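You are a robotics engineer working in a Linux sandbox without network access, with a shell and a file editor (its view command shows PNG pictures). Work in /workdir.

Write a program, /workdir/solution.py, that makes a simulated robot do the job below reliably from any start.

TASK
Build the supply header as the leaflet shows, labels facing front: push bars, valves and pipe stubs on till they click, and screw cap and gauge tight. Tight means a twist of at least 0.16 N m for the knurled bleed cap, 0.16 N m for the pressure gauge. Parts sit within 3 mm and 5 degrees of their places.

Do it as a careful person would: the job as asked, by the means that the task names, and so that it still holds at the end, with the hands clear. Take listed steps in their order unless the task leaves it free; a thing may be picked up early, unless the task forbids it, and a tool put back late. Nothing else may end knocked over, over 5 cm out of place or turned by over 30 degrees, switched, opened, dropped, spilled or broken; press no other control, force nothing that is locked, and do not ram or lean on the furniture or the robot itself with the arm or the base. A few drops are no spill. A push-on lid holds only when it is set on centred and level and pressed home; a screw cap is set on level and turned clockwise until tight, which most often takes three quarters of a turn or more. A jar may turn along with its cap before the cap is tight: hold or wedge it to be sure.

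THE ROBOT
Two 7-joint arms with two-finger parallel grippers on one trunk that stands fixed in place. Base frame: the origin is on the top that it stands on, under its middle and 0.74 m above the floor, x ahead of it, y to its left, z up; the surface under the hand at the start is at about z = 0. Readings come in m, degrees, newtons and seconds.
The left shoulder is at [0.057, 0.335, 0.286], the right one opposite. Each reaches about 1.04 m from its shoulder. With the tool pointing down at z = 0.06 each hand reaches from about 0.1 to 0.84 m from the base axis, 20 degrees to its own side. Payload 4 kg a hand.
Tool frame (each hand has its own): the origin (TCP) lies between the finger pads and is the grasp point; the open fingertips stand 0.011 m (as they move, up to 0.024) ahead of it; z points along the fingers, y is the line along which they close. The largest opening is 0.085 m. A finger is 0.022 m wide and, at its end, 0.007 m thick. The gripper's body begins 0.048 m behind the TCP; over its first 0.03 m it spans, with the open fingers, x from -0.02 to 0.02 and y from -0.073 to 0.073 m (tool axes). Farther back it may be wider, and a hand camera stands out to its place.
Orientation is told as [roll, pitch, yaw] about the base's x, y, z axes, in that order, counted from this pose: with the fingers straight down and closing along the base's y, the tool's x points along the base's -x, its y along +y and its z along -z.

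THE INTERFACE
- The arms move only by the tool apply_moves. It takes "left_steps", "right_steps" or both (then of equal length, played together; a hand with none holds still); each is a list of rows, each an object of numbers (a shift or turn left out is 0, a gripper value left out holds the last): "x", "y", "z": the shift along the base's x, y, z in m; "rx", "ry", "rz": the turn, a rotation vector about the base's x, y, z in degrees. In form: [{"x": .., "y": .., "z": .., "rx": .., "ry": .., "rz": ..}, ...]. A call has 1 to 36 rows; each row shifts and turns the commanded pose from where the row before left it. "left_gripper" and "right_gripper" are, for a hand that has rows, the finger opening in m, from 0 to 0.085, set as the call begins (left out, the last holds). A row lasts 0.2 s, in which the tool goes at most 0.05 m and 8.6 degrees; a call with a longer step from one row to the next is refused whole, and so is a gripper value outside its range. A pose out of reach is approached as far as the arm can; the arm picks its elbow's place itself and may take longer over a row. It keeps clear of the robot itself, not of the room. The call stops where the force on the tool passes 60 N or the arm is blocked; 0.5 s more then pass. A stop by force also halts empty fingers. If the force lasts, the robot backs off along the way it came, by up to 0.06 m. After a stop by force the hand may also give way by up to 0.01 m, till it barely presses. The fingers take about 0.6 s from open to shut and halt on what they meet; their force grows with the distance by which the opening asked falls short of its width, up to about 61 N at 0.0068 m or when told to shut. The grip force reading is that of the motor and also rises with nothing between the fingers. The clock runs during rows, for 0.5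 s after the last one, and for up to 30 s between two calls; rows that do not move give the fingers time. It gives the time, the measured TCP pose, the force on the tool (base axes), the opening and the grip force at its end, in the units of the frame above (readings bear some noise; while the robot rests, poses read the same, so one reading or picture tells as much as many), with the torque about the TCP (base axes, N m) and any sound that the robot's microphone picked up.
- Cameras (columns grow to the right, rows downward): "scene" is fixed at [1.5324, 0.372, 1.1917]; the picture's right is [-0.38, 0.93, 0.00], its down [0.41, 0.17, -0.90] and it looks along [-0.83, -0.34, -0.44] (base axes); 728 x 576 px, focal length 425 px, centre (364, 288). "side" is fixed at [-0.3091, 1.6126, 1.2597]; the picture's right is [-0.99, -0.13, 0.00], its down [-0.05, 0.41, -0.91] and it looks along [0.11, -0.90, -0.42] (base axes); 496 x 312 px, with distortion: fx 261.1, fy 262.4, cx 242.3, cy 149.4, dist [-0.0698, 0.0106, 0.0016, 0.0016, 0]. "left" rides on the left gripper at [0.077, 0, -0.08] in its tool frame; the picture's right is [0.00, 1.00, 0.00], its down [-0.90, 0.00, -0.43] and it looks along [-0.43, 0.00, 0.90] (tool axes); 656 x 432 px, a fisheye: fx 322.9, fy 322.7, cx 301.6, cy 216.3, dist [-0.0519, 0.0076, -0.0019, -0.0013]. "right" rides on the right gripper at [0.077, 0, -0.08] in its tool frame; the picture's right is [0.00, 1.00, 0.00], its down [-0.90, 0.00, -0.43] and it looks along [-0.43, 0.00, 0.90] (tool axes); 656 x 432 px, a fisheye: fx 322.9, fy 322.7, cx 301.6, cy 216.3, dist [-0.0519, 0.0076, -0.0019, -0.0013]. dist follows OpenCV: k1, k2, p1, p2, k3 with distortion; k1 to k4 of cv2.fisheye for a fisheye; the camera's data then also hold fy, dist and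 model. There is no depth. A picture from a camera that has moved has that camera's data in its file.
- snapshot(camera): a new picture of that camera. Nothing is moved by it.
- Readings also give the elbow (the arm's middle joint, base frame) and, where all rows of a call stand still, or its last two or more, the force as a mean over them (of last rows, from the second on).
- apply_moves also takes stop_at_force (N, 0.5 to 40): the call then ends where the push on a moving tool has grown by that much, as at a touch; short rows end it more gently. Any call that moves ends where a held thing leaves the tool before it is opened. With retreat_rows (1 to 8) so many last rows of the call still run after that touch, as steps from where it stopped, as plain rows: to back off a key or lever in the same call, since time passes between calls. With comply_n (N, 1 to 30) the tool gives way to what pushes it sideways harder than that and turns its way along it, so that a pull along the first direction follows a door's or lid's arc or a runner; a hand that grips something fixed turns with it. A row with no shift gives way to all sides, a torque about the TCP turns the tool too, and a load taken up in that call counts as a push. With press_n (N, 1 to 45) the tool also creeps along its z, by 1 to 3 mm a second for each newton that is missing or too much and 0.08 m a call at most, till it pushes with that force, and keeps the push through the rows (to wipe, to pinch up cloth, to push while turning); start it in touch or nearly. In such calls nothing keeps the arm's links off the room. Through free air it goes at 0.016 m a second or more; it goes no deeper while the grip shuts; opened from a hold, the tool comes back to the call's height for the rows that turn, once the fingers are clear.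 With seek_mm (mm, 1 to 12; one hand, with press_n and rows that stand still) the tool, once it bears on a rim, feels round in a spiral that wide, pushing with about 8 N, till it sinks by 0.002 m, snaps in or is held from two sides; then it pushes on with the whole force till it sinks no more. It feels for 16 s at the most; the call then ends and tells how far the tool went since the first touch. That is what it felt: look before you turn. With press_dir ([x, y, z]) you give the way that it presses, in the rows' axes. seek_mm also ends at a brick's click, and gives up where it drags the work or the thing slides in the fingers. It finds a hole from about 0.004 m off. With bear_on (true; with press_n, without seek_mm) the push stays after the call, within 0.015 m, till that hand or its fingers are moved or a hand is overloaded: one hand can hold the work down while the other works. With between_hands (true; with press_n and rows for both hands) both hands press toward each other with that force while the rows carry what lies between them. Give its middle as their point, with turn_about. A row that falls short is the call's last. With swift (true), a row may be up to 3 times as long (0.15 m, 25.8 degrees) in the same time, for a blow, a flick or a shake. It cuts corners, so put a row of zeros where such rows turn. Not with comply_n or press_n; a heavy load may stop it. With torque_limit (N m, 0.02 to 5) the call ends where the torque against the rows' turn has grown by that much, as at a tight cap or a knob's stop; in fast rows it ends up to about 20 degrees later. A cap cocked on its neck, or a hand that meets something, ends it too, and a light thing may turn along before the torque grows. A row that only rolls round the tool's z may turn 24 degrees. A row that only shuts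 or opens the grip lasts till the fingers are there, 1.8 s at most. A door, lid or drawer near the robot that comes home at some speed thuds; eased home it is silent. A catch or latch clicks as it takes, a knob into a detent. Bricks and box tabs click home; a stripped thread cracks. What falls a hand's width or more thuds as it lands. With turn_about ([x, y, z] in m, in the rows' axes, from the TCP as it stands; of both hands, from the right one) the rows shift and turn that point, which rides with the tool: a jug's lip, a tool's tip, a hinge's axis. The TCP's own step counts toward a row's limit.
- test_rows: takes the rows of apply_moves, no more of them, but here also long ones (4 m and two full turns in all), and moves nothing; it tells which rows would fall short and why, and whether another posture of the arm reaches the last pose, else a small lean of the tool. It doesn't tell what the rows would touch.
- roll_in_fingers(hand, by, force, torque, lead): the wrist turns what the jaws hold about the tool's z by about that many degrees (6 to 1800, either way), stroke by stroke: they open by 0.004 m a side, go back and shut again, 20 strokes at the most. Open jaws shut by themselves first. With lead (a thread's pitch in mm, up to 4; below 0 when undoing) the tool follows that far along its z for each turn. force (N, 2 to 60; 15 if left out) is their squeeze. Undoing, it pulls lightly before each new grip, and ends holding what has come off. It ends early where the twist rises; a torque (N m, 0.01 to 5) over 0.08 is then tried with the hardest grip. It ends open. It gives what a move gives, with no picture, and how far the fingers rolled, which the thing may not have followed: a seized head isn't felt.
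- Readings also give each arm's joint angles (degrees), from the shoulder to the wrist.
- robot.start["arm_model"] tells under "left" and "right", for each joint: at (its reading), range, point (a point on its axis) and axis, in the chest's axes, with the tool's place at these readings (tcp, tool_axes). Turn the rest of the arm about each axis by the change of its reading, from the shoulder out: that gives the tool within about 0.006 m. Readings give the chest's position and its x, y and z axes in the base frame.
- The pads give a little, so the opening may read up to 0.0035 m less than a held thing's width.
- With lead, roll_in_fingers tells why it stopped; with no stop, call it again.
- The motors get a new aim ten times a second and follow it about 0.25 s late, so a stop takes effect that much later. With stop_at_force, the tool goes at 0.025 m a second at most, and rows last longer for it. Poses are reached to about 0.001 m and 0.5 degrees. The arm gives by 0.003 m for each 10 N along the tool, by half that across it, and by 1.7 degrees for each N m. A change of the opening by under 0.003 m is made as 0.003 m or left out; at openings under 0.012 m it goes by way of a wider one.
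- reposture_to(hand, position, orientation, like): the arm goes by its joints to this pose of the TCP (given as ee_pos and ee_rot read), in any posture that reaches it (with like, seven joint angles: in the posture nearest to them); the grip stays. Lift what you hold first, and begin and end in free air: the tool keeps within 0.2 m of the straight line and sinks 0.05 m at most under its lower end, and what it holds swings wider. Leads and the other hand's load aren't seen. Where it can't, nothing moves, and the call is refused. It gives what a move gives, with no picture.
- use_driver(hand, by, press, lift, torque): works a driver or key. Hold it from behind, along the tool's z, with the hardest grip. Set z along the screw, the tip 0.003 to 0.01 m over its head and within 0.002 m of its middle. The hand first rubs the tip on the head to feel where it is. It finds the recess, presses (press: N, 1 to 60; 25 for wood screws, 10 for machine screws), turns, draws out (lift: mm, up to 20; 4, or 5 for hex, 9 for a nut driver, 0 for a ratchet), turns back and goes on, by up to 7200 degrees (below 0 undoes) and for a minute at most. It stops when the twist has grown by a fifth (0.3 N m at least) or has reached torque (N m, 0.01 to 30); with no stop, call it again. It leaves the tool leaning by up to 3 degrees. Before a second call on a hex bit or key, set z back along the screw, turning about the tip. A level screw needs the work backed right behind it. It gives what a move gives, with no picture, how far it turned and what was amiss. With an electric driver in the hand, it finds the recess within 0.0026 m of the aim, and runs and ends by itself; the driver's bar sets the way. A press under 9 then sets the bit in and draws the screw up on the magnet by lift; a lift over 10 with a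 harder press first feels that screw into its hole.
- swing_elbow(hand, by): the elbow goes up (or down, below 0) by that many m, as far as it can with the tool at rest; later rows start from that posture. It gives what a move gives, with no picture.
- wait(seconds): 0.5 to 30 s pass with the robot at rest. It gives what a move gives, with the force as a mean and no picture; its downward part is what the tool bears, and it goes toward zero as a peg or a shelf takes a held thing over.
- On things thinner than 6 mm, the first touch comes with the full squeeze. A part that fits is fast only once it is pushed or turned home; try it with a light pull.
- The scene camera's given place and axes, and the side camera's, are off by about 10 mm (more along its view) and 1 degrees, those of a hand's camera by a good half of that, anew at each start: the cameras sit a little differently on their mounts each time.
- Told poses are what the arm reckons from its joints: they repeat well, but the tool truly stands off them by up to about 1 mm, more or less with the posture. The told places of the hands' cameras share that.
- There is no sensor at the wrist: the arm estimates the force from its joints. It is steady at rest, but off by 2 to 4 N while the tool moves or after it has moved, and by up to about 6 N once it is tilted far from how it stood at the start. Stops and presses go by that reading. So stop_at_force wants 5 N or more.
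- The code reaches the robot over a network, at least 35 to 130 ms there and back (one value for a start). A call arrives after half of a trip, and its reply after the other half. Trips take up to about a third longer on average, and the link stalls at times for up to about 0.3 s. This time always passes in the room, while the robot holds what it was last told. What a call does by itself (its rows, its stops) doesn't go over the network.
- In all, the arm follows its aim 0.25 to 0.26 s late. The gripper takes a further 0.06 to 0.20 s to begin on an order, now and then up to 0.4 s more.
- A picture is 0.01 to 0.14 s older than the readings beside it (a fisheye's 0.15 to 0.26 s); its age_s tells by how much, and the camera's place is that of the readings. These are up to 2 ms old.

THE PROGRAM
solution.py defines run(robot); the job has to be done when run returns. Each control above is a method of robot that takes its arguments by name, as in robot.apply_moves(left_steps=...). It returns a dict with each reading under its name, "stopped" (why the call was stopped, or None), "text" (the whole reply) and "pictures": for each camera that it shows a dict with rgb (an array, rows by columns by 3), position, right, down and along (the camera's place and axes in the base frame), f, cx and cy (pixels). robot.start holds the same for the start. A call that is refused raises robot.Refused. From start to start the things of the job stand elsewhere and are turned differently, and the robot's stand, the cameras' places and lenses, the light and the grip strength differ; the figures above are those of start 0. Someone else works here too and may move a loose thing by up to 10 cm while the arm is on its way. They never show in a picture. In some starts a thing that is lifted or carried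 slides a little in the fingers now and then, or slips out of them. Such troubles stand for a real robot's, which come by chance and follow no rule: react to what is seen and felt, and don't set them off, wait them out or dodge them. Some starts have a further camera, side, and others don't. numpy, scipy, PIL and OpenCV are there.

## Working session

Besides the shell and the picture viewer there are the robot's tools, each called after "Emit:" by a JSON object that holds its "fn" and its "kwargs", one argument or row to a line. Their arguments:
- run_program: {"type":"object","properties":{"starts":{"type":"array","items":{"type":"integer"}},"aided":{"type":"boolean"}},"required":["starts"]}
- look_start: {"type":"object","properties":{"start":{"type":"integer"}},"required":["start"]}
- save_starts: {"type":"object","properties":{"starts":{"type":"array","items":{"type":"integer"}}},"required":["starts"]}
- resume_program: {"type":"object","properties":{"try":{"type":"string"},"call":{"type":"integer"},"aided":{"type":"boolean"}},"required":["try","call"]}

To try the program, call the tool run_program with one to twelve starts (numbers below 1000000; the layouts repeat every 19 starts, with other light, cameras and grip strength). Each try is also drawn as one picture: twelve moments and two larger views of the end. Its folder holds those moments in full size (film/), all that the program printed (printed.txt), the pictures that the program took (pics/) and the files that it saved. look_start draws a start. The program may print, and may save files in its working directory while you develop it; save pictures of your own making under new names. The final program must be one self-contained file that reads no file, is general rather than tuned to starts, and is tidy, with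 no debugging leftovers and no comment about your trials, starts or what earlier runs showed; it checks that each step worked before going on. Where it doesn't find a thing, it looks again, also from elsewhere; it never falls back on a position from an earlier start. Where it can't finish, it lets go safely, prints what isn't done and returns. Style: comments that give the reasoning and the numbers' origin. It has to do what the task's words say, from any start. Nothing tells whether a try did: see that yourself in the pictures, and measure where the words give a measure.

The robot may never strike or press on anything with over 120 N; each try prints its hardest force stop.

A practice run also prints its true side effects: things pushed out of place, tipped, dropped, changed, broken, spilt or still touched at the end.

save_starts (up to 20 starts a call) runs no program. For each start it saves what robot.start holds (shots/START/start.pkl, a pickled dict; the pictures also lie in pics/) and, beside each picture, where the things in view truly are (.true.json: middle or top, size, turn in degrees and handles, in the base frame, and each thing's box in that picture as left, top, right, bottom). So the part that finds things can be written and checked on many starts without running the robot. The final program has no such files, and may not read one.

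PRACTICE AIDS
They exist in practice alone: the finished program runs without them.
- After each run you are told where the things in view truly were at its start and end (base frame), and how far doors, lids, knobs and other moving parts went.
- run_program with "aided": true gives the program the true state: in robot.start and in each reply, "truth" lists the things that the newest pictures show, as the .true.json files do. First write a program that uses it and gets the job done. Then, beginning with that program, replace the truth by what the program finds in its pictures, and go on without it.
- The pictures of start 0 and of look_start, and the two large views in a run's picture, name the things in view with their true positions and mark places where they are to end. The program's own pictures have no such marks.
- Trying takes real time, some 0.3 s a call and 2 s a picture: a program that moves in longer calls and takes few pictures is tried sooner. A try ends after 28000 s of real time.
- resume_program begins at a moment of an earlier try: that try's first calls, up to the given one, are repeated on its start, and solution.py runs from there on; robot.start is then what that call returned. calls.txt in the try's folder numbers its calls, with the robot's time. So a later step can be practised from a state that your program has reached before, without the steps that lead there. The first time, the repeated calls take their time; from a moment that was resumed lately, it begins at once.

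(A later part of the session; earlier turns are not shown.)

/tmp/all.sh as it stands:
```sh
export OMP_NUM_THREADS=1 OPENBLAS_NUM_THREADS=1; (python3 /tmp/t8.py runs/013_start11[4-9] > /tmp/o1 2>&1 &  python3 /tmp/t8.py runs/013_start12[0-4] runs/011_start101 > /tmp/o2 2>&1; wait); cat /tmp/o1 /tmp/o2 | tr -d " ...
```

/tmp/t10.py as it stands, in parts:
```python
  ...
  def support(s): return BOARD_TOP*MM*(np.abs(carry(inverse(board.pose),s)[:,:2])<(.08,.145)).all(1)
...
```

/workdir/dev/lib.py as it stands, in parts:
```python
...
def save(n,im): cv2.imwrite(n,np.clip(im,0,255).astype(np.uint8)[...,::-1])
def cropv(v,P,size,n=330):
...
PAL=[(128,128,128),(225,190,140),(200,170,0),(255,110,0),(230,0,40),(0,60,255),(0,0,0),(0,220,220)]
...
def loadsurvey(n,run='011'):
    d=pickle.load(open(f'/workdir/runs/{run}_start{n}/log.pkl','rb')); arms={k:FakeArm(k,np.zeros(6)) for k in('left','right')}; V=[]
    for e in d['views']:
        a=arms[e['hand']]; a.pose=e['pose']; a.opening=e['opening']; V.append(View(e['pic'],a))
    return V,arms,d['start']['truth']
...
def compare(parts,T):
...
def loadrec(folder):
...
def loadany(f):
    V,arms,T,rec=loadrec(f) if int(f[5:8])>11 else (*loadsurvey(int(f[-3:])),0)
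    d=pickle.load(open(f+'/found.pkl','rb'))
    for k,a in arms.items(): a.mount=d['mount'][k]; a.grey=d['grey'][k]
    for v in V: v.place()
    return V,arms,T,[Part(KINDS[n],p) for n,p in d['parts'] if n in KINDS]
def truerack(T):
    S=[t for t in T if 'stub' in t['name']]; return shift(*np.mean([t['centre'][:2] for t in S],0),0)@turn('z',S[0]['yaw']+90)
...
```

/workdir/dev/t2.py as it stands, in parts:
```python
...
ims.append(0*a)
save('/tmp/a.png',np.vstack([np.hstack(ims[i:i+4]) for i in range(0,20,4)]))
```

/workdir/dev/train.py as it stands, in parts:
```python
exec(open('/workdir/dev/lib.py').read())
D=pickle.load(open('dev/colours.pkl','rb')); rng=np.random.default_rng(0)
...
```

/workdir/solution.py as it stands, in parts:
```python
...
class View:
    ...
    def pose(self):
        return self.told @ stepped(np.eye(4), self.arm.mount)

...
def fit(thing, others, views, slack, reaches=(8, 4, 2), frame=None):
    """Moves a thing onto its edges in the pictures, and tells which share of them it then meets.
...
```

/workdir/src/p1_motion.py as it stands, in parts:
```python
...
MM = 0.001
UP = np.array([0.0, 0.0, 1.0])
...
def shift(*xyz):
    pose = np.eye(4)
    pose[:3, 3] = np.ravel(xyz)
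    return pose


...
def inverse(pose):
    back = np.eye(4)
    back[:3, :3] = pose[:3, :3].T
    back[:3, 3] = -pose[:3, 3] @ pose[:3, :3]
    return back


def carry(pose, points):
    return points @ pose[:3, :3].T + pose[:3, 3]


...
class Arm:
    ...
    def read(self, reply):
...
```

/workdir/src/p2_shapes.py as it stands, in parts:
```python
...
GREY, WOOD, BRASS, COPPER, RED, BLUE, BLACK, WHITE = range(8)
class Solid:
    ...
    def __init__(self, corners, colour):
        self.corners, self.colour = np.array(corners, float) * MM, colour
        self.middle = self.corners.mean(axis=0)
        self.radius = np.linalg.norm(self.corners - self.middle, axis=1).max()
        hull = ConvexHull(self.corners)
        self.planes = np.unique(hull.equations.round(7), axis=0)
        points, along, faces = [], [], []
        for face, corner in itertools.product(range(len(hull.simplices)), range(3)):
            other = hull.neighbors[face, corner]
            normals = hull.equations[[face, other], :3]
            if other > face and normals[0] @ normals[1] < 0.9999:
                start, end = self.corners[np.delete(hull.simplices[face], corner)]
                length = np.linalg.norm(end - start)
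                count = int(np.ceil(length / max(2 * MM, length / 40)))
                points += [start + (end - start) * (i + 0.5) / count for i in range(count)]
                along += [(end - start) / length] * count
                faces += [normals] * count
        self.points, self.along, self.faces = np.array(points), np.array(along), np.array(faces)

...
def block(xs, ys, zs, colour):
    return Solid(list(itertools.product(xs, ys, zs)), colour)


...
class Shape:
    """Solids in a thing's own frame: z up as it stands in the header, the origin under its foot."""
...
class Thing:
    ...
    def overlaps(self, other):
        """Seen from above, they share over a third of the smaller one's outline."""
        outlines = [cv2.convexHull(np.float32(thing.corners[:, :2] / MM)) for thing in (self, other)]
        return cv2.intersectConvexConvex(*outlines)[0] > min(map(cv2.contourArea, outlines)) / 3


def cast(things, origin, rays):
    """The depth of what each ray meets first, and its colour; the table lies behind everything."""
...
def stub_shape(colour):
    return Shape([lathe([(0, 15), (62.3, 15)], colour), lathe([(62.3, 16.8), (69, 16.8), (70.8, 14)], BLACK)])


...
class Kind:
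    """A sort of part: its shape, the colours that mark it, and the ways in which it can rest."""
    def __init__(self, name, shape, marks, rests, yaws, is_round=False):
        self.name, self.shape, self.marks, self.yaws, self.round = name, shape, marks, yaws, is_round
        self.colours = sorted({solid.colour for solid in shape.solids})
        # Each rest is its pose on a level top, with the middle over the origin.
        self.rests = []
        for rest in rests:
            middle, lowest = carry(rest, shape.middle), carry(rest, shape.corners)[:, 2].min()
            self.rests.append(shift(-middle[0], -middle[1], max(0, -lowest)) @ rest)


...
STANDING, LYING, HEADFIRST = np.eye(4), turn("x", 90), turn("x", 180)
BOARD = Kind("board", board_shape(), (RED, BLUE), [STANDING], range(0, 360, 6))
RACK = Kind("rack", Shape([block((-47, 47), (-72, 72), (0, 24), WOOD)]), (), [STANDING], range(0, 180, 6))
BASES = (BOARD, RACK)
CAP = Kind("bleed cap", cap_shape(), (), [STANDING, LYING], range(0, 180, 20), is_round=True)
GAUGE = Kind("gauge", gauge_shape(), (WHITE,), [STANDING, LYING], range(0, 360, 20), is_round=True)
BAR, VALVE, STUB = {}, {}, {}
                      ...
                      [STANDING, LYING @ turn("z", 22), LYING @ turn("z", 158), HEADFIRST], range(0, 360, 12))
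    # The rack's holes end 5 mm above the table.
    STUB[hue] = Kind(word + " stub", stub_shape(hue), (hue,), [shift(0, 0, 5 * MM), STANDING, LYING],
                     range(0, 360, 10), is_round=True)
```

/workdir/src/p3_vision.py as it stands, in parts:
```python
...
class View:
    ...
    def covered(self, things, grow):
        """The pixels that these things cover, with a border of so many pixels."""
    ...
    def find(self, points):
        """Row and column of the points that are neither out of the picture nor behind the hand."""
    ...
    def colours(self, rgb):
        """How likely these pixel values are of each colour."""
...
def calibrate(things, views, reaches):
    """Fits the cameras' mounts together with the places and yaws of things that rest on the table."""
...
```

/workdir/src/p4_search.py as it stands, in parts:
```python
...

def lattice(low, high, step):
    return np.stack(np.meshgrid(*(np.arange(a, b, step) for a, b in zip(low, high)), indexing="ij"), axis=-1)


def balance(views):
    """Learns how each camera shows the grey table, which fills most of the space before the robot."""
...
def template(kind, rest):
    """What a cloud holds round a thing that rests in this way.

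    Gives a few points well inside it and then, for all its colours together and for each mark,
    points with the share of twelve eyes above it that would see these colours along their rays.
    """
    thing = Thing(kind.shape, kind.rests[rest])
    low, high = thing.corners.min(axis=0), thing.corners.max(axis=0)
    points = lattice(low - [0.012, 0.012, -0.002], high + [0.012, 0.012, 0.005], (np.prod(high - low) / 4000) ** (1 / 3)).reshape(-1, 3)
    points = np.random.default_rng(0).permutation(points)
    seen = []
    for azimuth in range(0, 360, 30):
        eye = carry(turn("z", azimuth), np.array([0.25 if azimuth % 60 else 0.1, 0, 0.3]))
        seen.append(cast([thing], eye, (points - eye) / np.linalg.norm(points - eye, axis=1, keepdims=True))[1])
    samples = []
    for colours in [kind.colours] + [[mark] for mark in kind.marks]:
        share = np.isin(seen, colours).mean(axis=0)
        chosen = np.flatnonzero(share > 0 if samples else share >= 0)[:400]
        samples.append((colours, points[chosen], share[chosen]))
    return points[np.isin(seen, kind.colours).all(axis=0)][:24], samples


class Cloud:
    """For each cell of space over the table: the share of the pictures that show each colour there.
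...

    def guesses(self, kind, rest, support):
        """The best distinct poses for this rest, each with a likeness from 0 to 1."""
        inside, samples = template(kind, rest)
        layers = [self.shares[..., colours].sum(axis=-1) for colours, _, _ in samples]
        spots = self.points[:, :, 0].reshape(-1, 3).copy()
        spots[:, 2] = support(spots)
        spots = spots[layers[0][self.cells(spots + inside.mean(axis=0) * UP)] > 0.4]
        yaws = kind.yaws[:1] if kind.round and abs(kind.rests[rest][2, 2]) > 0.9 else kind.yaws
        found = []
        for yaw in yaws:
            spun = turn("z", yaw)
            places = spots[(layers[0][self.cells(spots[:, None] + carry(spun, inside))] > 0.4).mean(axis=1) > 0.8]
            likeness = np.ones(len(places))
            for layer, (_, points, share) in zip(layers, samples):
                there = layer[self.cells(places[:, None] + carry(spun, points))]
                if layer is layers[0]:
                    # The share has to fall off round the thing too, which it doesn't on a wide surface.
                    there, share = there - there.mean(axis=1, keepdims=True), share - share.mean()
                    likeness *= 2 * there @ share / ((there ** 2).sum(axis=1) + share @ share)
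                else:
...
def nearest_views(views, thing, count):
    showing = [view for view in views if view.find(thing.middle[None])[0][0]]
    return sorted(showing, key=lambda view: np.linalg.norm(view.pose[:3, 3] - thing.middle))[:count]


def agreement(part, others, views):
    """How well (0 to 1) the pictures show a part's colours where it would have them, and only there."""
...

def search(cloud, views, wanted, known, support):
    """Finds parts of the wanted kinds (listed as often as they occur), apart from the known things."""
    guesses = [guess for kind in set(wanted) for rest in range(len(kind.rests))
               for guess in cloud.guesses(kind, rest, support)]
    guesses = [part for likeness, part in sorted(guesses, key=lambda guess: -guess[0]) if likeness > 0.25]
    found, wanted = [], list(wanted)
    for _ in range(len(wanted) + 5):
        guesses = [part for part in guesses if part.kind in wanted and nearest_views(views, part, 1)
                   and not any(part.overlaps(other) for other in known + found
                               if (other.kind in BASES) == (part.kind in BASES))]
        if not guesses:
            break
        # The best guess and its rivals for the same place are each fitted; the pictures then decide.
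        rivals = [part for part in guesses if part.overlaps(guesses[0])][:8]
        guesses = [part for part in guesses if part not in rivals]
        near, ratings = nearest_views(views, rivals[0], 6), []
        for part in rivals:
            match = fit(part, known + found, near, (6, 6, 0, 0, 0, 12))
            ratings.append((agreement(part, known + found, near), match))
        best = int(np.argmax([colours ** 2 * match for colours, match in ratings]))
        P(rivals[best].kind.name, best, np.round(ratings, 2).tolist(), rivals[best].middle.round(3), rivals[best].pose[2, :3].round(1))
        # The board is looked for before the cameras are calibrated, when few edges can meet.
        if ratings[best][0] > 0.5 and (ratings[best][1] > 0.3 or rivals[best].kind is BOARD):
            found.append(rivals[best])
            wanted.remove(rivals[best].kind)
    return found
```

```bash
cd /workdir && export OMP_NUM_THREADS=1 OPENBLAS_NUM_THREADS=1 && cat > /tmp/t11.py <<'E'
exec(open('/workdir/dev/lib.py').read())
rows=[]
for f in sys.argv[1:]:
    V,arms,T,found=loadany(f); R=truerack(T); ims=[]
    print(f[-3:],R[:2,3].round(3),[carry(inverse(R),np.array(t['centre']))[:2].round(4).tolist() for t in T if 'stub' in t['name']])
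    for v in sorted(V,key=lambda v:np.linalg.norm(v.pose[:3,3]-R[:3,3]))[:7]:
        im,to=cropv(v,R[:3,3]+[0,0,.04],.19,215); cv2.putText(im,str(V.index(v)),(2,14),0,.5,(255,255,0)); c=v.colours(im.astype(np.float32))@np.array(PAL,np.float32)
        ims.append(np.vstack([im,c]))
    rows.append(np.hstack(ims))
save('/tmp/a.png',np.vstack(rows))
E
python3 /tmp/t11.py runs/013_start114 runs/013_start122; grep -h "bar" runs/002_start0/printed.txt | head -5; head -c 1500 runs/006_start0/log.txt
```

```text
114 [0.156 0.11 ] [[0.0254, 0.0503], [0.0247, -0.0005], [0.0246, -0.0505], [-0.0246, 0.0505], [-0.0247, 0.0005], [-0.0254, -0.0503]]
122 [ 0.139 -0.158] [[0.0249, 0.0496], [0.025, -0.0004], [0.0251, -0.0504], [-0.0251, 0.0504], [-0.025, 0.0004], [-0.0249, -0.0496]]
[{'name': 'hot header bar', 'centre': [0.414, 0.428, 0.025], 'size': [0.236, 0.026, 0.05], 'yaw': -94.0, 'tilt': 0, 'foot_top_z': [0.0, 0.05]}, {'name': 'cold header bar', 'centre': [0.425, 0.166, 0.025], 'size': [0.236, 0.026, 0.05], 'yaw': -81.0, 'tilt': 0, 'foot_top_z': [0.0, 0.05]}, {'name': 'knurled bleed cap', 'centre': [0.349, 0.123, 0.009], 'size': [0.028, 0.028, 0.018], 'yaw': -80.0, 'tilt': 0, 'foot_top_z': [0.0, 0.018]}, {'name': 'pressure gauge', 'centre': [0.307, -0.03, 0.018], 'size': [0.042, 0.042, 0.035], 'yaw': 30.0, 'tilt': 0, 'foot_top_z': [0.0, 0.035]}, {'name': 'red valve', 'centre': [0.345, 0.481, 0.027], 'size': [0.027, 0.036, 0.054], 'yaw': -78.0, 'tilt': 0, 'foot_top_z': [0.0, 0.054]}, {'name': 'red valve', 'centre': [0.352, 0.55, 0.027], 'size': [0.027, 0.036, 0.054], 'yaw': -85.0, 'tilt': 0, 'foot_top_z': [0.0, 0.054]}, {'name': 'red valve', 'centre': [0.328, 0.61, 0.027], 'size': [0.027, 0.036, 0.054], 'yaw': -88.0, 'tilt': 0, 'foot_top_z': [0.0, 0.054]}, {'name': 'red pipe stub',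 'centre': [0.146, 0.166, 0.041], 'size': [0.017, 0.017, 0.071], 'yaw': -53.0, 'tilt': 0, 'foot_top_z': [0.005, 0.076]}, {'name': 'red pipe stub', 'centre': [0.176, 0.125, 0.041], 'size': [0.017, 0.017, 0.071], 'yaw': -53.0, 'tilt': 0, 'foot_top_z': [0.005, 0.076]}, {'name': 'red pipe stub', 'centre': [0.206, 0.085, 0.041], 'size': [0.017, 0.017, 0.071], 'yaw': -53.0, 'tilt': 0, 'foot_top_z': [0.005, 0.076]}, {'name': 'blue valve', 'centre': [0.141, 0.509, 0.027], 'size': [0.027, 0.036, 0.054], 'yaw': -106.0, 'tilt': 0, 'foot_top_z': [0.0, 0.054]}, {'name': 'blue valve', 'centre': [0.232, 0.488, 0.027], 'size': [0.027, 0.036, 0.054], 'yaw': -83.0, 'tilt': 0, 'foot_top_z': [0.0, 0.054]}, {'name': 'blue valve', 'centre': [0.13, 0.562, 0.012], 'size': [0.027, 0.036, 0.054], 'yaw': -79.0, 'tilt': 91, 'foot_top_z': [-0.008, 0.031]}, {'name': 'blue pipe stub', 'centre': [0.106, 0.136, 0.041], 'size': [0.017, 0.017, 0.071], 'yaw': -53.0, 'tilt': 0, 'foot_top_z': [0.005, 0.076]}, {'name': 'blue pipe stub', 'centre': [0.136, 0.096, 0.041], 'size': [0.017, 0.017, 0.071], 'yaw': -53.0, 'tilt': 0, 'foot_top_z': [0.005, 0.076]}, {'name': 'blue pipe stub', 'centre': [0.166, 0.055, 0.041], 'size': [0.017, 0.017, 0.071], 'yaw': -53.0, 'tilt': 0, 'foot_top_z': [0.005, 0.076]}]
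down 7.3 [0.4128, 0.4283, 0.0277] [0.1, 0.6, 86.0] F [-2.2, -0.6, 0.9] T [0.13, -0.51, 0.04] w 0.0504 0.1 None []
grip 8.7 [0.4131, 0.428, 0.0281] [0.0, 0.6, 85.9] F [-0.9, 0.7, 1.0] T [-0.14, -0.35, 0.04] w 0.026 61.0 None ['left_mean force: [-1.23, 0.27, 0.42]', 'right_mean force: [-0.33, -0.62, -2.29]']
up 9.8 [0.4141, 0.4278, 0.1006] [0.0, -0.1, 86.0] F [-3.3, -0.3, -3.8] T [-0.12, -0.44, -0.12] w 0.026 60.7 None []
wait 10.9 [0.4139, 0.4277, 0.1005] [-0.1, -0.1, 86.0] F [-3.3, -0.4, -3.8] T [-0.1, -0.47, -0.1] w 0.026 60.6 None ['left_mean force: [-3.35, -0.35, -3.8]', 'right_mean force: [-0.32, -0.63, -2.29]']
above 13.0 [0.3076, 0.2998, 0.0728] [-0.2, -0.1, 90.4] F [-2.8, 0.1, -3.2] T [-0.07, -0.42, -0.16] w 0.026 60.6 None []
    hot header bar [0.308, 0.3, 0.07] -89.0 1
    cold header bar [0.425, 0.166, 0.025] -81.0 0
step 14.2 [0.3072, 0.2993, 0.0702] [-0.1, -0.2, 90.4] F [-1.6, -0.3, -2.8] T [0.05, -0.34, 0.01] w 0.026 60.3 None ['left_mean force: [-1.5, -0.4, -3.03]', 'right_mean force: [-0.35, -0.62, -2.29]']
step 15.4 [0.3073, 0.2991, 0.0682] [-0.1, -0.2, 90.4] F [-2.3, 0.6, -2.5] T [-0.04, -0.46, 0.05] w 0.026 60.6 None ['left_mean force: [-2.25, 0.62, -2.48]', 'right_mean force: [-0.34, -0.62, -2.31]']
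step 16.6 [0.3075, 0.299, 0.0664] [-0.1, -0.1, 90.3] F [-2.6, -2.2, -3.4] T [0.25, -0.29, -0.11] w 0.026 60.9 None ['left_mean force: [-2.58, -2.04, -3.44]', 'right_mean force: [-0.35, -0.61, -2.3]']
step 17.7 [0.3073, 0.299, 0.0646] [-0.1, 0.1, 90.1] F [-2.3, 
```

View /tmp/a.png

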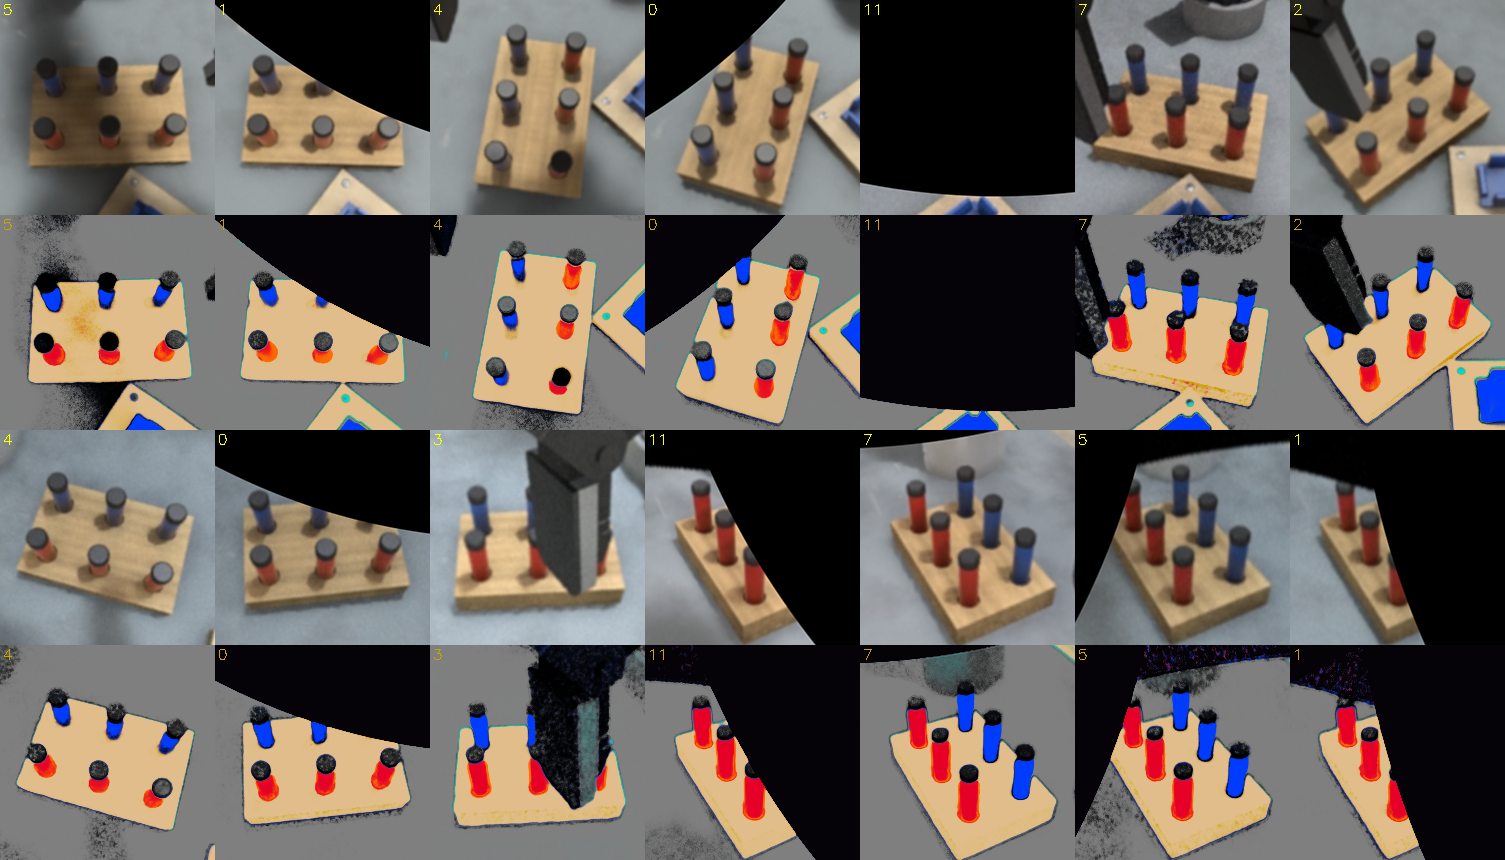

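```bash
cd /workdir && grep -h -i -E "roll|twist|seek|spiral|first touch" runs/00[6-9]_start0/log.txt runs/010_start0/log.txt | cut -c1-520 | sed -e "s/'left_mean force[^']*', *//; s/'right_mean force[^']*',* *//" | head -14; sed -n 1,200p runs/006_start0/log.txt | grep -E "^step" | awk '{print $5,$10,$11,$12, $NF}' | tr '\n' ';' | cut -c1-1800
```

```text
roll 78.1 [0.3079, 0.2169, 0.0835] [-0.1, 0.0, 89.9] F [-0.3, -0.2, -1.2] T [0.1, -0.19, 0.02] w 0.0412 0.1 None ['fingers rolled: 180.0', 'strokes: 2']
roll 96.4 [0.307, 0.2168, 0.083] [0.1, 0.0, 89.8] F [-0.6, -0.2, -0.9] T [0.09, -0.14, 0.11] w 0.0412 0.0 None ['fingers rolled: 180.0', 'strokes: 2']
roll 114.6 [0.307, 0.2163, 0.0827] [0.2, 0.0, 89.9] F [0.5, -0.1, -1.1] T [0.1, -0.04, -0.09] w 0.0412 0.0 None ['fingers rolled: 180.0', 'strokes: 2']
roll 132.8 [0.307, 0.2172, 0.0828] [0.3, -0.1, 89.9] F [0.5, 0.1, -0.5] T [0.06, -0.04, -0.07] w 0.0412 0.2 None ['fingers rolled: 180.0', 'strokes: 2']
roll 151.1 [0.3067, 0.2165, 0.0821] [0.2, -0.3, 89.8] F [-0.4, -0.5, -0.4] T [0.05, -0.05, -0.01] w 0.0412 0.1 None ['fingers rolled: 180.0', 'strokes: 2']
roll 167.3 [0.3038, 0.0959, 0.1328] [0.5, 0.0, 6.0] F [-0.5, -1.1, -0.4] T [0.14, -0.13, 0.06] w 0.0 44.0 the jaws are shut, and hold nothing ['fingers rolled: 0.0', 'strokes: 0', 'stopped: the jaws are shut, and hold nothing']
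roll 169.5 [0.3038, 0.0959, 0.1328] [0.5, 0.0, 6.0] F [-0.6, -1.1, -0.4] T [0.14, -0.13, 0.06] w 0.0 43.9 the jaws are shut, and hold nothing ['fingers rolled: 0.0', 'strokes: 0', 'stopped: the jaws are shut, and hold nothing']
roll 171.6 [0.3038, 0.0959, 0.1328] [0.5, 0.0, 6.0] F [-0.5, -1.1, -0.4] T [0.14, -0.12, 0.06] w 0.0 44.3 the jaws are shut, and hold nothing ['fingers rolled: 0.0', 'strokes: 0', 'stopped: the jaws are shut, and hold nothing']
roll 173.7 [0.3038, 0.0959, 0.1328] [0.5, 0.0, 6.0] F [-0.5, -1.1, -0.4] T [0.14, -0.12, 0.06] w 0.0 43.9 the jaws are shut, and hold nothing ['fingers rolled: 0.0', 'strokes: 0', 'stopped: the jaws are shut, and hold nothing']
roll 175.8 [0.3038, 0.0959, 0.1328] [0.5, 0.0, 6.0] F [-0.6, -1.1, -0.4] T [0.14, -0.13, 0.06] w 0.0 43.9 the jaws are shut, and hold nothing ['fingers rolled: 0.0', 'strokes: 0', 'stopped: the jaws are shut, and hold nothing']
roll 177.0 [0.3066, 0.217, 0.0814] [-0.3, -0.7, 150.8] F [-0.1, -1.1, -0.5] T [0.28, -0.11, 0.0] w 0.0408 0.1 ['fingers rolled: 171.0', 'strokes: 3', 'stopped: the twist at the wrist rose to the torque asked for']
fingers rolled: 171.0
stopped: the twist at the wrist rose to the torque asked for
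roll 272.4 [0.2227, 0.217, 0.0968] [0.2, 0.0, 69.7] F [-1.5, -1.0, -1.6] T [0.18, -0.31, 0.02] w 0.0612 0.0 ['fingers rolled: 920.0', 'strokes: 6']
0.0702] [-1.6, -0.3, -2.8] -2.29]'];0.0682] [-2.3, 0.6, -2.5] -2.31]'];0.0664] [-2.6, -2.2, -3.4] -2.3]'];0.0646] [-2.3, -1.2, -2.1] -2.3]'];0.0623] [-3.2, 0.2, -2.5] -2.3]'];0.0605] [-3.5, -0.7, -1.7] -2.3]'];0.0585] [-4.4, -0.9, -3.5] -2.3]'];0.0563] [-3.7, -0.8, -2.9] -2.29]'];0.0546] [-2.3, 3.0, -3.8] -2.3]'];0.0533] [-6.4, 0.8, -0.2] -2.3]'];0.0532] [-5.0, 1.7, 5.3] -2.31]'];0.0532] [-4.3, 2.3, 8.6] -2.3]'];0.0531] [-7.7, 1.9, 13.1] -2.31]'];0.053] [-7.3, 1.4, 19.0] -2.31]'];0.0523] [-8.2, 3.6, 22.8] snap'];0.0523] [-11.8, 4.6, 29.5] -2.28]'];0.0522] [-10.4, 5.0, 34.5] -2.28]'];0.0522] [-12.4, 4.7, 39.9] -2.26]'];0.0522] [-13.5, 4.4, 45.5] -2.26]'];0.1157] [-1.7, -0.7, -1.1] -1.08]'];0.1145] [-1.7, -0.5, -1.3] -1.29]'];0.1123] [-2.6, -0.8, -0.9] -0.93]'];0.1101] [-2.3, -1.4, -0.7] -0.8]'];0.1079] [-2.8, -1.2, 0.4] 0.17]'];0.1057] [-2.7, -1.1, 1.1] 0.94]'];0.1038] [-2.6, -0.7, 0.5] 0.71]'];0.1024] [-2.4, -0.4, 0.4] 0.36]'];0.1002] [-1.8, -0.5, 0.4] 0.3]'];0.0981] [-0.9, -0.8, -0.3] -0.31]'];0.0965] [-0.8, -0.9, 0.3] 0.22]'];0.0941] [0.2, -1.6, -0.1] -0.1]'];0.092] [0.5, -1.0, 0.4] 0.41]'];0.0902] [0.6, -0.8, 0.2] 0.11]'];0.0881] [0.9, -0.6, 0.5] 0.42]'];0.0862] [0.5, -0.9, 0.1] 0.01]'];0.0841] [0.9, -1.0, -0.5] -0.48]'];0.0818] [0.9, -1.0, -0.2] -0.27]'];0.0798] [1.3, -0.7, 0.4] 0.4]'];0.0778] [1.6, -1.0, 0.6] 0.56]'];0.0756] [1.4, -1.4, 1.2] 0.84]'];0.0736] [1.4, -0.7, 0.8] 0.9]'];
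```

```bash
cd /workdir && tail -42 runs/010_start0/solution.py | cut -c1-220; grep -h -E "^(park|[0-9]+ )" runs/013_start114/trace.txt | sed -n 1,9p | cut -c1-330
```

```text
        if name in t['name'] and (near is None or np.linalg.norm(np.array(t['centre'][:2])-near[:2])<.025): P('   ',t['name'],t['centre'],t['yaw'],t['tilt'])
def parkL(L): L.move([L.p[0],L.p[1],0.3]); rp(L,[.1,.92,.38],(0,0,0),[-85,40,0,60,0,80,-95])
def parkR(R): R.move([R.p[0],R.p[1],0.3]); rp(R,[.3,-.4,.35],(0,0,-90),[-15,10,0,100,0,70,105])
def run(robot):
    L=Arm(robot,'left'); R=Arm(robot,'right')
    def push(A,name,t,n=16,st=.002):
        for i in range(n):
            r=rows(A,[dict(z=-st),{}],'  step')
            if 'snap' in r['text'] or r[A.name+'_wrist_force'][2]>42: break
        truth(A,name,t)
        return 'snap' in r['text']
    for (c,yaw),y,off in zip([((.345,.481),-78),((.352,.55),-85),((.328,.61),-88)],(-.029,.029,.087),((0,0),(.001,0),(0,.0018))):
        a=np.radians(yaw+90); c=np.array(c)+.0045*np.array([np.cos(a),np.sin(a)])
        pick(L,[c[0],c[1],.045],rpy(0,0,yaw+90),op=.045,up=.11)
        Q=rpy(0,0,0); t=np.array([.307+off[0],.2997+y+off[1],.16])
        L.move(t,Q); t[2]=.122
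        rep(L,fine(L,t,Q),'above'); truth(L,'red valve',t)
        if not push(L,'red valve',t,22):
            r=rows(L,[{}]*6,'seek',press_n=35,seek_mm=4); truth(L,'red valve',t)
        rows(L,[{}]*2,'open',grip=0.04)
        L.move(L.p+[0,0,0.06]); truth(L,'red valve',t)
    parkL(L)
    rp(R,[.25,.1,.25],(0,0,-90),[65,15,0,100,0,70,30])
    for c,y,lean in zip([(.146,.166),(.176,.125),(.206,.085)],(.087,.029,-.029),(20,8,0)):
        Q=rpy(lean,0,0)@Rot.from_euler('z',90,degrees=True).as_matrix()
        pick(R,[c[0],c[1],.066],Q,op=.035,up=.15)
        t=np.array([.307,.2997+y,.215]); R.move(t,Q); t[2]=.173
        rep(R,fine(R,t,Q),'above'); truth(R,'red pipe',t)
        if not push(R,'red pipe',t,24):
            r=rows(R,[{}]*6,'seek',press_n=35,seek_mm=4,press_dir=[0,0,-1]); truth(R,'red pipe',t)
        rows(R,[{}]*2,'open',grip=0.03)
        R.move(R.p+[0,0,0.06]); truth(R,'red pipe',t)
    A=R
    for name,t,op in(('cap',[.307,.2167,.083],.045),('gauge',[.2227,.2167,.096],.06)):
        t=np.array(t)
        rp(R,[t[0],t[1]-.05,.28],(0,0,-90),[65,15,0,100,0,70,30])
        A.move(t+[0,0,.15],rpy(0,0,-90),grip=op); fine(A,t,rpy(0,0,-90)); truth(A,name)
        for tq in (.25,.35,.5,.7,1.0,1.4):
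            A.move(t,rpy(0,0,-90))
            r=robot.roll_in_fingers(hand=A.name,by=40,force=20,torque=tq,lead=1.7); rep(A,r,'roll %g'%tq); truth(A,name)
            if 'crack' in r['text']: break
        A.move(A.p+[0,0,.15])
1 0.0 test_rows lx10[-268.2, 445.3, 129.4, 0.0, 0.0, -40.1] ->  every row is in reach
2 6.1 apply_moves lx18[-268.2, 445.3, 129.4, 0.0, 0.0, -40.1] -> p[162.4, 906.1, 400.1] r[0.2, -0.1, -39.9] F[-1.5, 0.4, -0.1] T[0.0, -0.3, 0.06] w0.085 left joints allow a turn about the tool's z of: [230.0, -120.0]
3 6.1 test_rows rx4[-50.4, -18.6, -95.4, -0.1, 14.9, -0.1] ->  every row is in reach
4 7.9 apply_moves rx6[-50.4, -18.6, -95.4, -0.1, 14.9, -0.1] right_gripper=0.085 -> p[323.3, 22.2, 222.6] r[0.0, 15.0, 0.0] F[-0.1, -1.0, 0.9] T[0.2, -0.01, 0.06] w0.085 right joints allow a turn about the tool's z of: [360.0, -100.0]
5 9.0 wait seconds=0.5 ->  
6 9.0 snapshot camera=right ->  
7 9.0 test_rows rx4[-28.5, 152.6, 0.9, 1.0, -9.9, 11.8] ->  every row is in reach
8 11.0 apply_moves rx6[-28.5, 152.6, 0.9, 1.0, -9.9, 11.8] right_gripper=0.085 -> p[295.1, 174.9, 223.4] r[0.0, 4.9, 11.8] F[1.1, 0.8, 0.7] T[-0.27, 0.03, 0.11] w0.085 right joints allow a turn about the tool's z of: [340.0, -80.0]
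9 12.1 wait seconds=0.5 ->  
```

```bash
cd /workdir && export OMP_NUM_THREADS=1 OPENBLAS_NUM_THREADS=1 && python3 - <<'E'
s=open('src/p2_shapes.py').read()
s=s.replace('''        self.rests = []
        for rest in rests:
            middle, lowest = carry(rest, shape.middle), carry(rest, shape.corners)[:, 2].min()
            self.rests.append(shift(-middle[0], -middle[1], max(0, -lowest)) @ rest)
''','''        self.rests = []
        for rest in rests:
            middle, lowest = carry(rest, shape.middle), carry(rest, shape.corners)[:, 2].min()
            self.rests.append(shift(-middle[0], -middle[1], rest[2, 3] - lowest) @ rest)
''')
s=s.replace('''    # The rack's holes end 5 mm above the table.
    STUB[hue] = Kind(word + " stub", stub_shape(hue), (hue,), [shift(0, 0, 5 * MM), STANDING, LYING],''','''    # The rack's holes are 19 mm deep.
    STUB[hue] = Kind(word + " stub", stub_shape(hue), (hue,), [STANDING, shift(0, 0, -19 * MM), LYING],''')
s=s.replace('''        self.radius = np.linalg.norm(self.corners - self.middle, axis=1).max()


class Thing:''','''        self.radius = np.linalg.norm(self.corners - self.middle, axis=1).max()

    @functools.cached_property
    def skin(self):
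        """Points all over it, closer together on its smaller pieces."""
        skin = []
        for solid in self.solids:
            halves = (solid.corners[:, None] + solid.corners).reshape(-1, 3) / 2
            points = np.vstack([solid.corners, solid.points, halves])
            cells = np.round(points / min(solid.radius / 5, 0.02))
            skin.append(points[np.unique(cells, axis=0, return_index=True)[1]])
        return np.vstack(skin)


class Thing:''')
open('src/p2_shapes.py','w').write(s)

s=open('src/p4_search.py').read()
s=s.replace('''    low, high = thing.corners.min(axis=0), thing.corners.max(axis=0)
''','''    top = Thing(Shape([block((-300, 300), (-300, 300), (-30, 0), GREY)]), np.eye(4))
    low, high = thing.corners.min(axis=0) * [1, 1, 0], thing.corners.max(axis=0)
''')
s=s.replace("seen.append(cast([thing], eye,","seen.append(cast([thing, top], eye,")
s=s.replace('''    def guesses(self, kind, rest, support):
        """The best distinct poses for this rest, each with a likeness from 0 to 1."""''','''    def guesses(self, kind, rest, spots):
        """The best distinct poses for this rest on any of these spots, each with a likeness up to 1."""''')
s=s.replace('''        spots = self.points[:, :, 0].reshape(-1, 3).copy()
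        spots[:, 2] = support(spots)
        spots = spots[layers[0][self.cells(spots + inside.mean(axis=0) * UP)] > 0.4]
''','''        spots = spots[layers[0][self.cells(spots + inside.mean(axis=0) * UP)] > 0.35]
''')
s=s.replace("places = spots[(layers[0][self.cells(spots[:, None] + carry(spun, inside))] > 0.4).mean(axis=1) > 0.8]","places = spots[(layers[0][self.cells(spots[:, None] + carry(spun, inside))] > 0.35).mean(axis=1) > 0.75]")
a=s.index('def search(')
s=s[:a]+'''def rate(part, others, views):
    """Fits a part to the pictures where it rests, and tells how well its colours and edges then meet them."""
    match = fit(part, others, views, (6, 6, 0, 0, 0, 12))
    return agreement(part, others, views), match


def search(cloud, views, wanted, known):
    """Finds parts of the wanted kinds (listed as often as they occur), apart from the known things."""
    spots = cloud.points[:, :, 0].reshape(-1, 3).copy()
    spots[:, 2] = Relief(known).under(spots)
    # The board and the rack stand on the table; a part may also be on one of them.
    spots = spots[spots[:, 2] < (MM if wanted[0] in BASES else 0.025)]
    guesses = [guess for kind in dict.fromkeys(wanted) for rest in range(len(kind.rests))
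               for guess in cloud.guesses(kind, rest, spots)]
    guesses = [part for likeness, part in sorted(guesses, key=lambda guess: -guess[0]) if likeness > 0.25]
    found, wanted = [], list(wanted)
    for _ in range(len(wanted) + 6):
        guesses = [part for part in guesses if part.kind in wanted and nearest_views(views, part, 1)
                   and not any(part.overlaps(other) for other in known + found
                               if (other.kind in BASES) == (part.kind in BASES))]
        if not guesses:
            break
        # The best guess and its rivals for the same place are each fitted; the pictures then decide.
        rivals = [part for part in guesses if part.overlaps(guesses[0])][:8]
        guesses = [part for part in guesses if part not in rivals]
        near = nearest_views(views, rivals[0], 6)
        ratings = [rate(part, known + found, near) for part in rivals]
        best = int(np.argmax([colours ** 2 * match for colours, match in ratings]))
        P(rivals[best].kind.name, best, np.round(ratings, 2).tolist(), rivals[best].middle.round(3), rivals[best].pose[2, :3].round(1))
        # True parts rate at least 0.7 and 0.5, look-alikes meet a fifth of the edges at most. The board
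        # is looked for before the cameras are calibrated, when few edges can meet.
        if ratings[best][0] > 0.5 and (ratings[best][1] > 0.3 or rivals[best].kind is BOARD):
            found.append(rivals[best])
            wanted.remove(rivals[best].kind)
    return found


class Relief:
    """How high things stand over each cell of the table: whatever is above that can come straight down."""

    CORNER, CELL, SIZE = np.array([-0.3, -0.9]), 2 * MM, (620, 1100)

    def __init__(self, things, others=0.0):
        self.heights = np.zeros(self.SIZE, np.float32)
        solids = [carry(thing.pose, solid.corners) for thing in things for solid in thing.shape.solids]
        for corners in sorted(solids, key=lambda corners: corners[:, 2].max()):
            outline = cv2.convexHull(np.int32(16 * (corners[:, 1::-1] - self.CORNER[::-1]) / self.CELL))
            cv2.fillConvexPoly(self.heights, outline, float(corners[:, 2].max()), shift=4)
        self.maps = {0: np.maximum(self.heights, others)}

    def under(self, points, margin=0):
        """The greatest height within so many mm of each point."""
        if margin not in self.maps:
            disc = cv2.getStructuringElement(cv2.MORPH_ELLIPSE, (margin + 1, margin + 1))
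            self.maps[margin] = cv2.dilate(self.maps[0], disc)
        cells = np.clip(np.int32((points[..., :2] - self.CORNER) / self.CELL + 0.5), 0, np.subtract(self.SIZE, 1))
        return self.maps[margin][cells[..., 0], cells[..., 1]]

    def gap(self, points, margin):
        """By how much these points clear everything within so many mm of them."""
        return np.min(points[:, 2] - self.under(points, margin))


def carve(views, known):
    """The heights, cell by cell of a relief, of all that is not known: the leaflet, a neighbour's things.

    Space is free wherever a camera looks through it at the bare table. A spot of the table counts as
    bare only if it is grey from most sides, as one picture alone may take a shaded sheet for it.
    """
    step = 4 * Relief.CELL
    ground = lattice((*Relief.CORNER, 0), (*(Relief.CORNER + np.multiply(Relief.SIZE, Relief.CELL) - MM), MM), step)[:, :, 0]
    plain, votes, count = [], np.zeros(ground.shape[:2]), np.zeros(ground.shape[:2])
    for view in views:
        plain.append((cv2.blur(view.colours(view.image)[..., GREY], (3, 3)) > 0.4) | view.covered(known, 3))
        seen, where = view.find(ground)
        weight = 1 / (1 + (np.linalg.norm(ground[seen] - view.pose[:3, 3], axis=1) / 0.45) ** 4)
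        votes[seen] += weight * plain[-1][where]
        count[seen] += weight
    bare = votes > 0.55 * count + 0.05
    heights = np.where(bare, 0, UNSEEN)
    for z in np.arange(step, UNSEEN, step):
        cells = np.argwhere(heights > z)
        points = ground[tuple(cells.T)] + z * UP
        for view, grey in zip(views, plain):
            eye = view.pose[:3, 3]
            seen, where = view.find(points)
            behind = eye + (points[seen] - eye) * eye[2] / max(eye[2] - z, MM)
            behind = np.clip(np.int32((behind[:, :2] - Relief.CORNER) / step + 0.5), 0, np.subtract(bare.shape, 1))
            heights[tuple(cells[seen][grey[where] & bare[tuple(behind.T)]].T)] = z
    # One step high is a seam or a shadow. What is left gets a step more all round, for the coarse cells.
    heights = ndimage.maximum_filter(np.where(heights > step, heights + step, 0), 2)
    return np.float32(heights.repeat(4, axis=0).repeat(4, axis=1))
'''
s=s.replace('''def lattice(''','''UNSEEN = 0.28       # what no camera sees past is taken to be as high as the leaflet


def lattice(''',1)
open('src/p4_search.py','w').write(s)
E
cat > /tmp/t8.py <<'E'
exec(open('/workdir/dev/lib.py').read())
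import os
for f in sys.argv[1:]:
    L=[]
    def P(*a): L.append(a)
    V,arms,T,rec=loadrec(f) if int(f[5:8])>11 else (*loadsurvey(int(f[-3:])),0); t0=time.time()
    balance(V)
    board=search(Cloud(V,(0.05,-0.5,0),(0.55,0.9,0.05),0.006),V,[BOARD],[])[0]
    calibrate([board],V,(12,8,4,2,2)); y=board.pose[1,3]; t1=time.time()
    c=Cloud(V,(0.03,y-.5,0),(0.55,y+.5,0.08),0.0035); t2=time.time()
    known=[board]
    for k in ([RACK],list(BAR.values()),list(VALVE.values())*3,[GAUGE],list(STUB.values())*3,[CAP]):
        known+=search(c,V,k,known)
    t3=time.time()
    m0=[a.mount.copy() for a in arms.values()]; calibrate(known,V,(3,2)); t4=time.time()
    H=carve(V,known); t5=time.time()
    r=compare(known,T); bad=[x for x in r if isinstance(x,str) or x[1]>2 or abs(x[2])>3 or abs(x[3])>3]
    acc=[(a[0],*a[2][a[1]]) for a in L]; low={}
    for n,x,y in acc: n=n.split()[-1]; low.setdefault(n,[]).append((x,y))
    print(f[-3:],'t',np.diff([t0,t1,t2,t3,t4,t5]).round().astype(int),[x if isinstance(x,str) else tuple(map(str,x)) for x in bad],' '.join(f'{n}{len(v)}:{np.min(v,0)[0]}/{np.min(v,0)[1]}' for n,v in low.items()),flush=True)
    pickle.dump(dict(parts=[(p.kind.name,p.pose) for p in known],mount={k:a.mount for k,a in arms.items()},grey={k:a.grey for k,a in arms.items()},H=H),open(f+'/found.pkl','wb'))
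E
bash /tmp/all.sh
```

```text
114 t [11  8 58  2  4] [] board1:0.85/0.35 rack1:0.85/0.81 bar2:0.76/0.82 valve6:0.63/0.77 gauge1:0.87/0.87 stub6:0.67/0.86 cap1:0.92/0.95
115 t [11  7 48  3  6] [] board1:0.83/0.36 rack1:0.85/0.87 bar2:0.76/0.76 valve6:0.83/0.8 gauge1:0.87/0.81 stub6:0.74/0.78 cap1:0.8/0.92
116 t [10  7 64  2  5] [red bar MISSING, (bleed cap, 2.3, 0, 0), (gauge, 2.1, 0, 0)] board1:0.83/0.4 rack1:0.84/0.87 bar8:0.11/0.08 valve6:0.89/0.86 gauge1:0.78/0.89 stub6:0.67/0.81 cap1:0.86/0.89
117 t [10  7 46  3  5] [] board1:0.82/0.25 rack1:0.84/0.83 bar2:0.73/0.82 valve6:0.83/0.8 gauge1:0.85/0.9 stub6:0.77/0.88 cap1:0.86/0.92
118 t [ 8  7 37  3  5] [] board1:0.86/0.38 rack1:0.84/0.76 bar2:0.76/0.82 valve6:0.86/0.85 gauge1:0.85/0.88 stub6:0.76/0.86 cap1:0.85/0.91
119 t [ 8  6 48  3  5] [] board1:0.81/0.35 rack1:0.87/0.85 bar2:0.76/0.81 valve6:0.84/0.82 gauge1:0.86/0.81 stub6:0.65/0.9 cap1:0.84/0.95
120 t [13  8 63  2  4] [(red stub, 46.4, 0, 0), (blue stub, 47.0, 0, 0)] board1:0.75/0.2 rack1:0.8/0.81 bar2:0.69/0.8 valve6:0.86/0.81 gauge1:0.89/0.9 stub12:0.03/0.0 cap1:0.77/0.96
121 t [ 9  8 44  3  5] [] board1:0.86/0.29 rack1:0.86/0.86 bar2:0.75/0.79 valve6:0.8/0.82 gauge1:0.89/0.87 stub6:0.68/0.86 cap1:0.86/0.94
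122 t [10  7 43  3  5] [] board1:0.88/0.33 rack1:0.81/0.78 bar2:0.76/0.74 valve6:0.8/0.74 gauge1:0.89/0.91 stub6:0.76/0.82 cap1:0.91/0.97
123 t [10  7 47  3  5] [] board1:0.78/0.24 rack1:0.87/0.83 bar2:0.73/0.79 valve6:0.82/0.74 gauge1:0.87/0.78 stub6:0.65/0.86 cap1:0.89/0.95
124 t [12  6 52  3  5] [blue bar MISSING] board1:0.87/0.4 rack1:0.81/0.82 bar7:0.1/0.05 valve6:0.86/0.83 gauge1:0.86/0.94 stub6:0.73/0.69 cap1:0.85/0.96
101 t [11  6 57  3  5] [] board1:0.89/0.3 rack1:0.81/0.83 bar2:0.77/0.7 valve6:0.8/0.74 gauge1:0.86/0.83 stub7:0.12/0.18 cap1:0.8/0.94
```

```bash
cd /workdir && export OMP_NUM_THREADS=1 OPENBLAS_NUM_THREADS=1 && cat > /tmp/t12.py <<'E'
exec(open('/workdir/dev/lib.py').read())
f=sys.argv[1]; ks={'bar':list(BAR.values()),'stub':list(STUB.values())*3}[sys.argv[2]]
V,arms,T,found=loadany(f); board=found[0]; y=board.pose[1,3]
c=Cloud(V,(0.03,y-.5,0),(0.55,y+.5,0.08),0.0035)
def P(*a): print(*a)
known=[p for p in found if p.kind not in ks]
print([(t['name'][:4],t['centre'][:2]) for t in T if sys.argv[2] in t['name']])
search(c,V,ks,known)
E
(python3 /tmp/t12.py runs/013_start116 bar > /tmp/o1 & python3 /tmp/t12.py runs/013_start120 stub > /tmp/o2; wait); cut -c1-250 /tmp/o1 /tmp/o2
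cat > /tmp/t13.py <<'E'
exec(open('/workdir/dev/lib.py').read())
ims=[]
for f in sys.argv[1:]:
    V,arms,T,found=loadany(f); H=pickle.load(open(f+'/found.pkl','rb'))['H']; R=Relief(found,H).maps[0]
    j=int((found[0].pose[1,3]+.9)/.002); R=R[130:500,j-330:j+330][::-1,::-1]
    im=cv2.applyColorMap(np.uint8(np.clip(R/.29,0,1)**.7*255),cv2.COLORMAP_TURBO)[...,::-1].copy(); cv2.putText(im,f[-3:],(4,20),0,.7,(255,255,255),2); ims.append(im)
save('/tmp/a.png',np.vstack([np.hstack(ims[i:i+2]) for i in range(0,len(ims),2)]))
E
python3 /tmp/t13.py runs/013_start11[4689] runs/013_start12[03]
```

```text
[('hot ', [0.419, 0.54]), ('cold', [0.412, 0.26])]
blue bar 0 [[0.44, 0.84], [0.37, 0.84], [0.16, 0.49], [0.37, 0.44], [0.18, 0.44], [0.15, 0.49], [0.33, 0.44], [0.17, 0.44]] [0.42  0.539 0.013] [ 1.  0. -0.]
blue bar 0 [[0.83, 0.82], [0.24, 0.18], [0.64, 0.57], [0.1, 0.21], [0.07, 0.2], [0.08, 0.12], [0.78, 0.63], [0.33, 0.17]] [0.413 0.258 0.025] [-0. -0.  1.]
red bar 0 [[0.25, 0.12], [0.18, 0.06], [0.2, 0.07], [0.22, 0.06], [0.28, 0.07], [0.17, 0.05], [0.18, 0.07], [0.16, 0.07]] [0.113 0.837 0.013] [ 1. -0. -0.]
red bar 1 [[0.05, 0.09], [0.11, 0.12], [0.05, 0.07]] [ 0.317 -0.104  0.013] [1. 0. 0.]
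red bar 0 [[0.09, 0.27]] [0.395 0.539 0.013] [1. 0. 0.]
red bar 1 [[0.18, 0.03], [0.18, 0.08]] [0.118 0.845 0.013] [-1.  0. -0.]
red bar 0 [[0.11, 0.1]] [ 0.246 -0.105  0.013] [1. 0. 0.]
[('red ', [0.165, -0.095]), ('red ', [0.148, -0.143]), ('red ', [0.132, -0.19]), ('blue', [0.118, -0.079]), ('blue', [0.101, -0.126]), ('blue', [0.085, -0.173])]
red stub 4 [[0.63, 0.37], [0.73, 0.85], [0.64, 0.35], [0.67, 0.45], [0.81, 0.89], [0.68, 0.52], [0.61, 0.27], [0.57, 0.29]] [ 0.165 -0.095  0.04 ] [ 0. -0.  1.]
red stub 0 [[0.74, 0.8], [0.71, 0.55], [0.63, 0.3], [0.57, 0.23], [0.6, 0.24], [0.58, 0.24]] [ 0.132 -0.19   0.04 ] [-0. -0.  1.]
blue stub 2 [[0.65, 0.38], [0.72, 0.49], [0.84, 0.9], [0.74, 0.86], [0.7, 0.43], [0.69, 0.32], [0.55, 0.37], [0.66, 0.23]] [ 0.118 -0.079  0.04 ] [ 0. -0.  1.]
blue stub 0 [[0.83, 0.89], [0.63, 0.28], [0.81, 0.69], [0.62, 0.19], [0.65, 0.27], [0.57, 0.2]] [ 0.085 -0.173  0.04 ] [-0.  0.  1.]
blue stub 1 [[0.74, 0.09], [0.77, 0.09]] [0.233 0.196 0.059] [-0.  0.  1.]
blue stub 3 [[0.14, 0.25], [0.13, 0.25], [0.06, 0.26], [0.14, 0.26], [0.14, 0.28], [0.14, 0.2], [0.14, 0.15], [0.07, 0.27]] [ 0.225 -0.311  0.035] [0. 0. 1.]
blue stub 6 [[0.15, 0.21], [0.14, 0.32], [0.15, 0.22], [0.17, 0.16], [0.08, 0.21], [0.07, 0.15], [0.17, 0.22], [0.15, 0.21]] [ 0.316 -0.3    0.035] [-0.  0.  1.]
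red stub 1 [[0.75, 0.03], [0.85, 0.13], [0.73, 0.16], [0.73, 0.12]] [0.305 0.196 0.059] [-0.  0.  1.]
red stub 0 [[0.21, 0.15]] [0.309 0.328 0.008] [ 0.  1. -0.]
blue stub 0 [[0.03, 0.0]] [ 0.065 -0.193  0.008] [-0.  1.  0.]
blue stub 1 [[0.22, 0.08], [0.18, 0.16], [0.08, 0.11], [0.2, 0.07]] [0.212 0.468 0.016] [-0.  0.  1.]
blue stub 1 [[0.64, 0.08], [0.72, 0.12], [0.66, 0.06]] [ 0.231 -0.007  0.059] [-0.  0.  1.]
```

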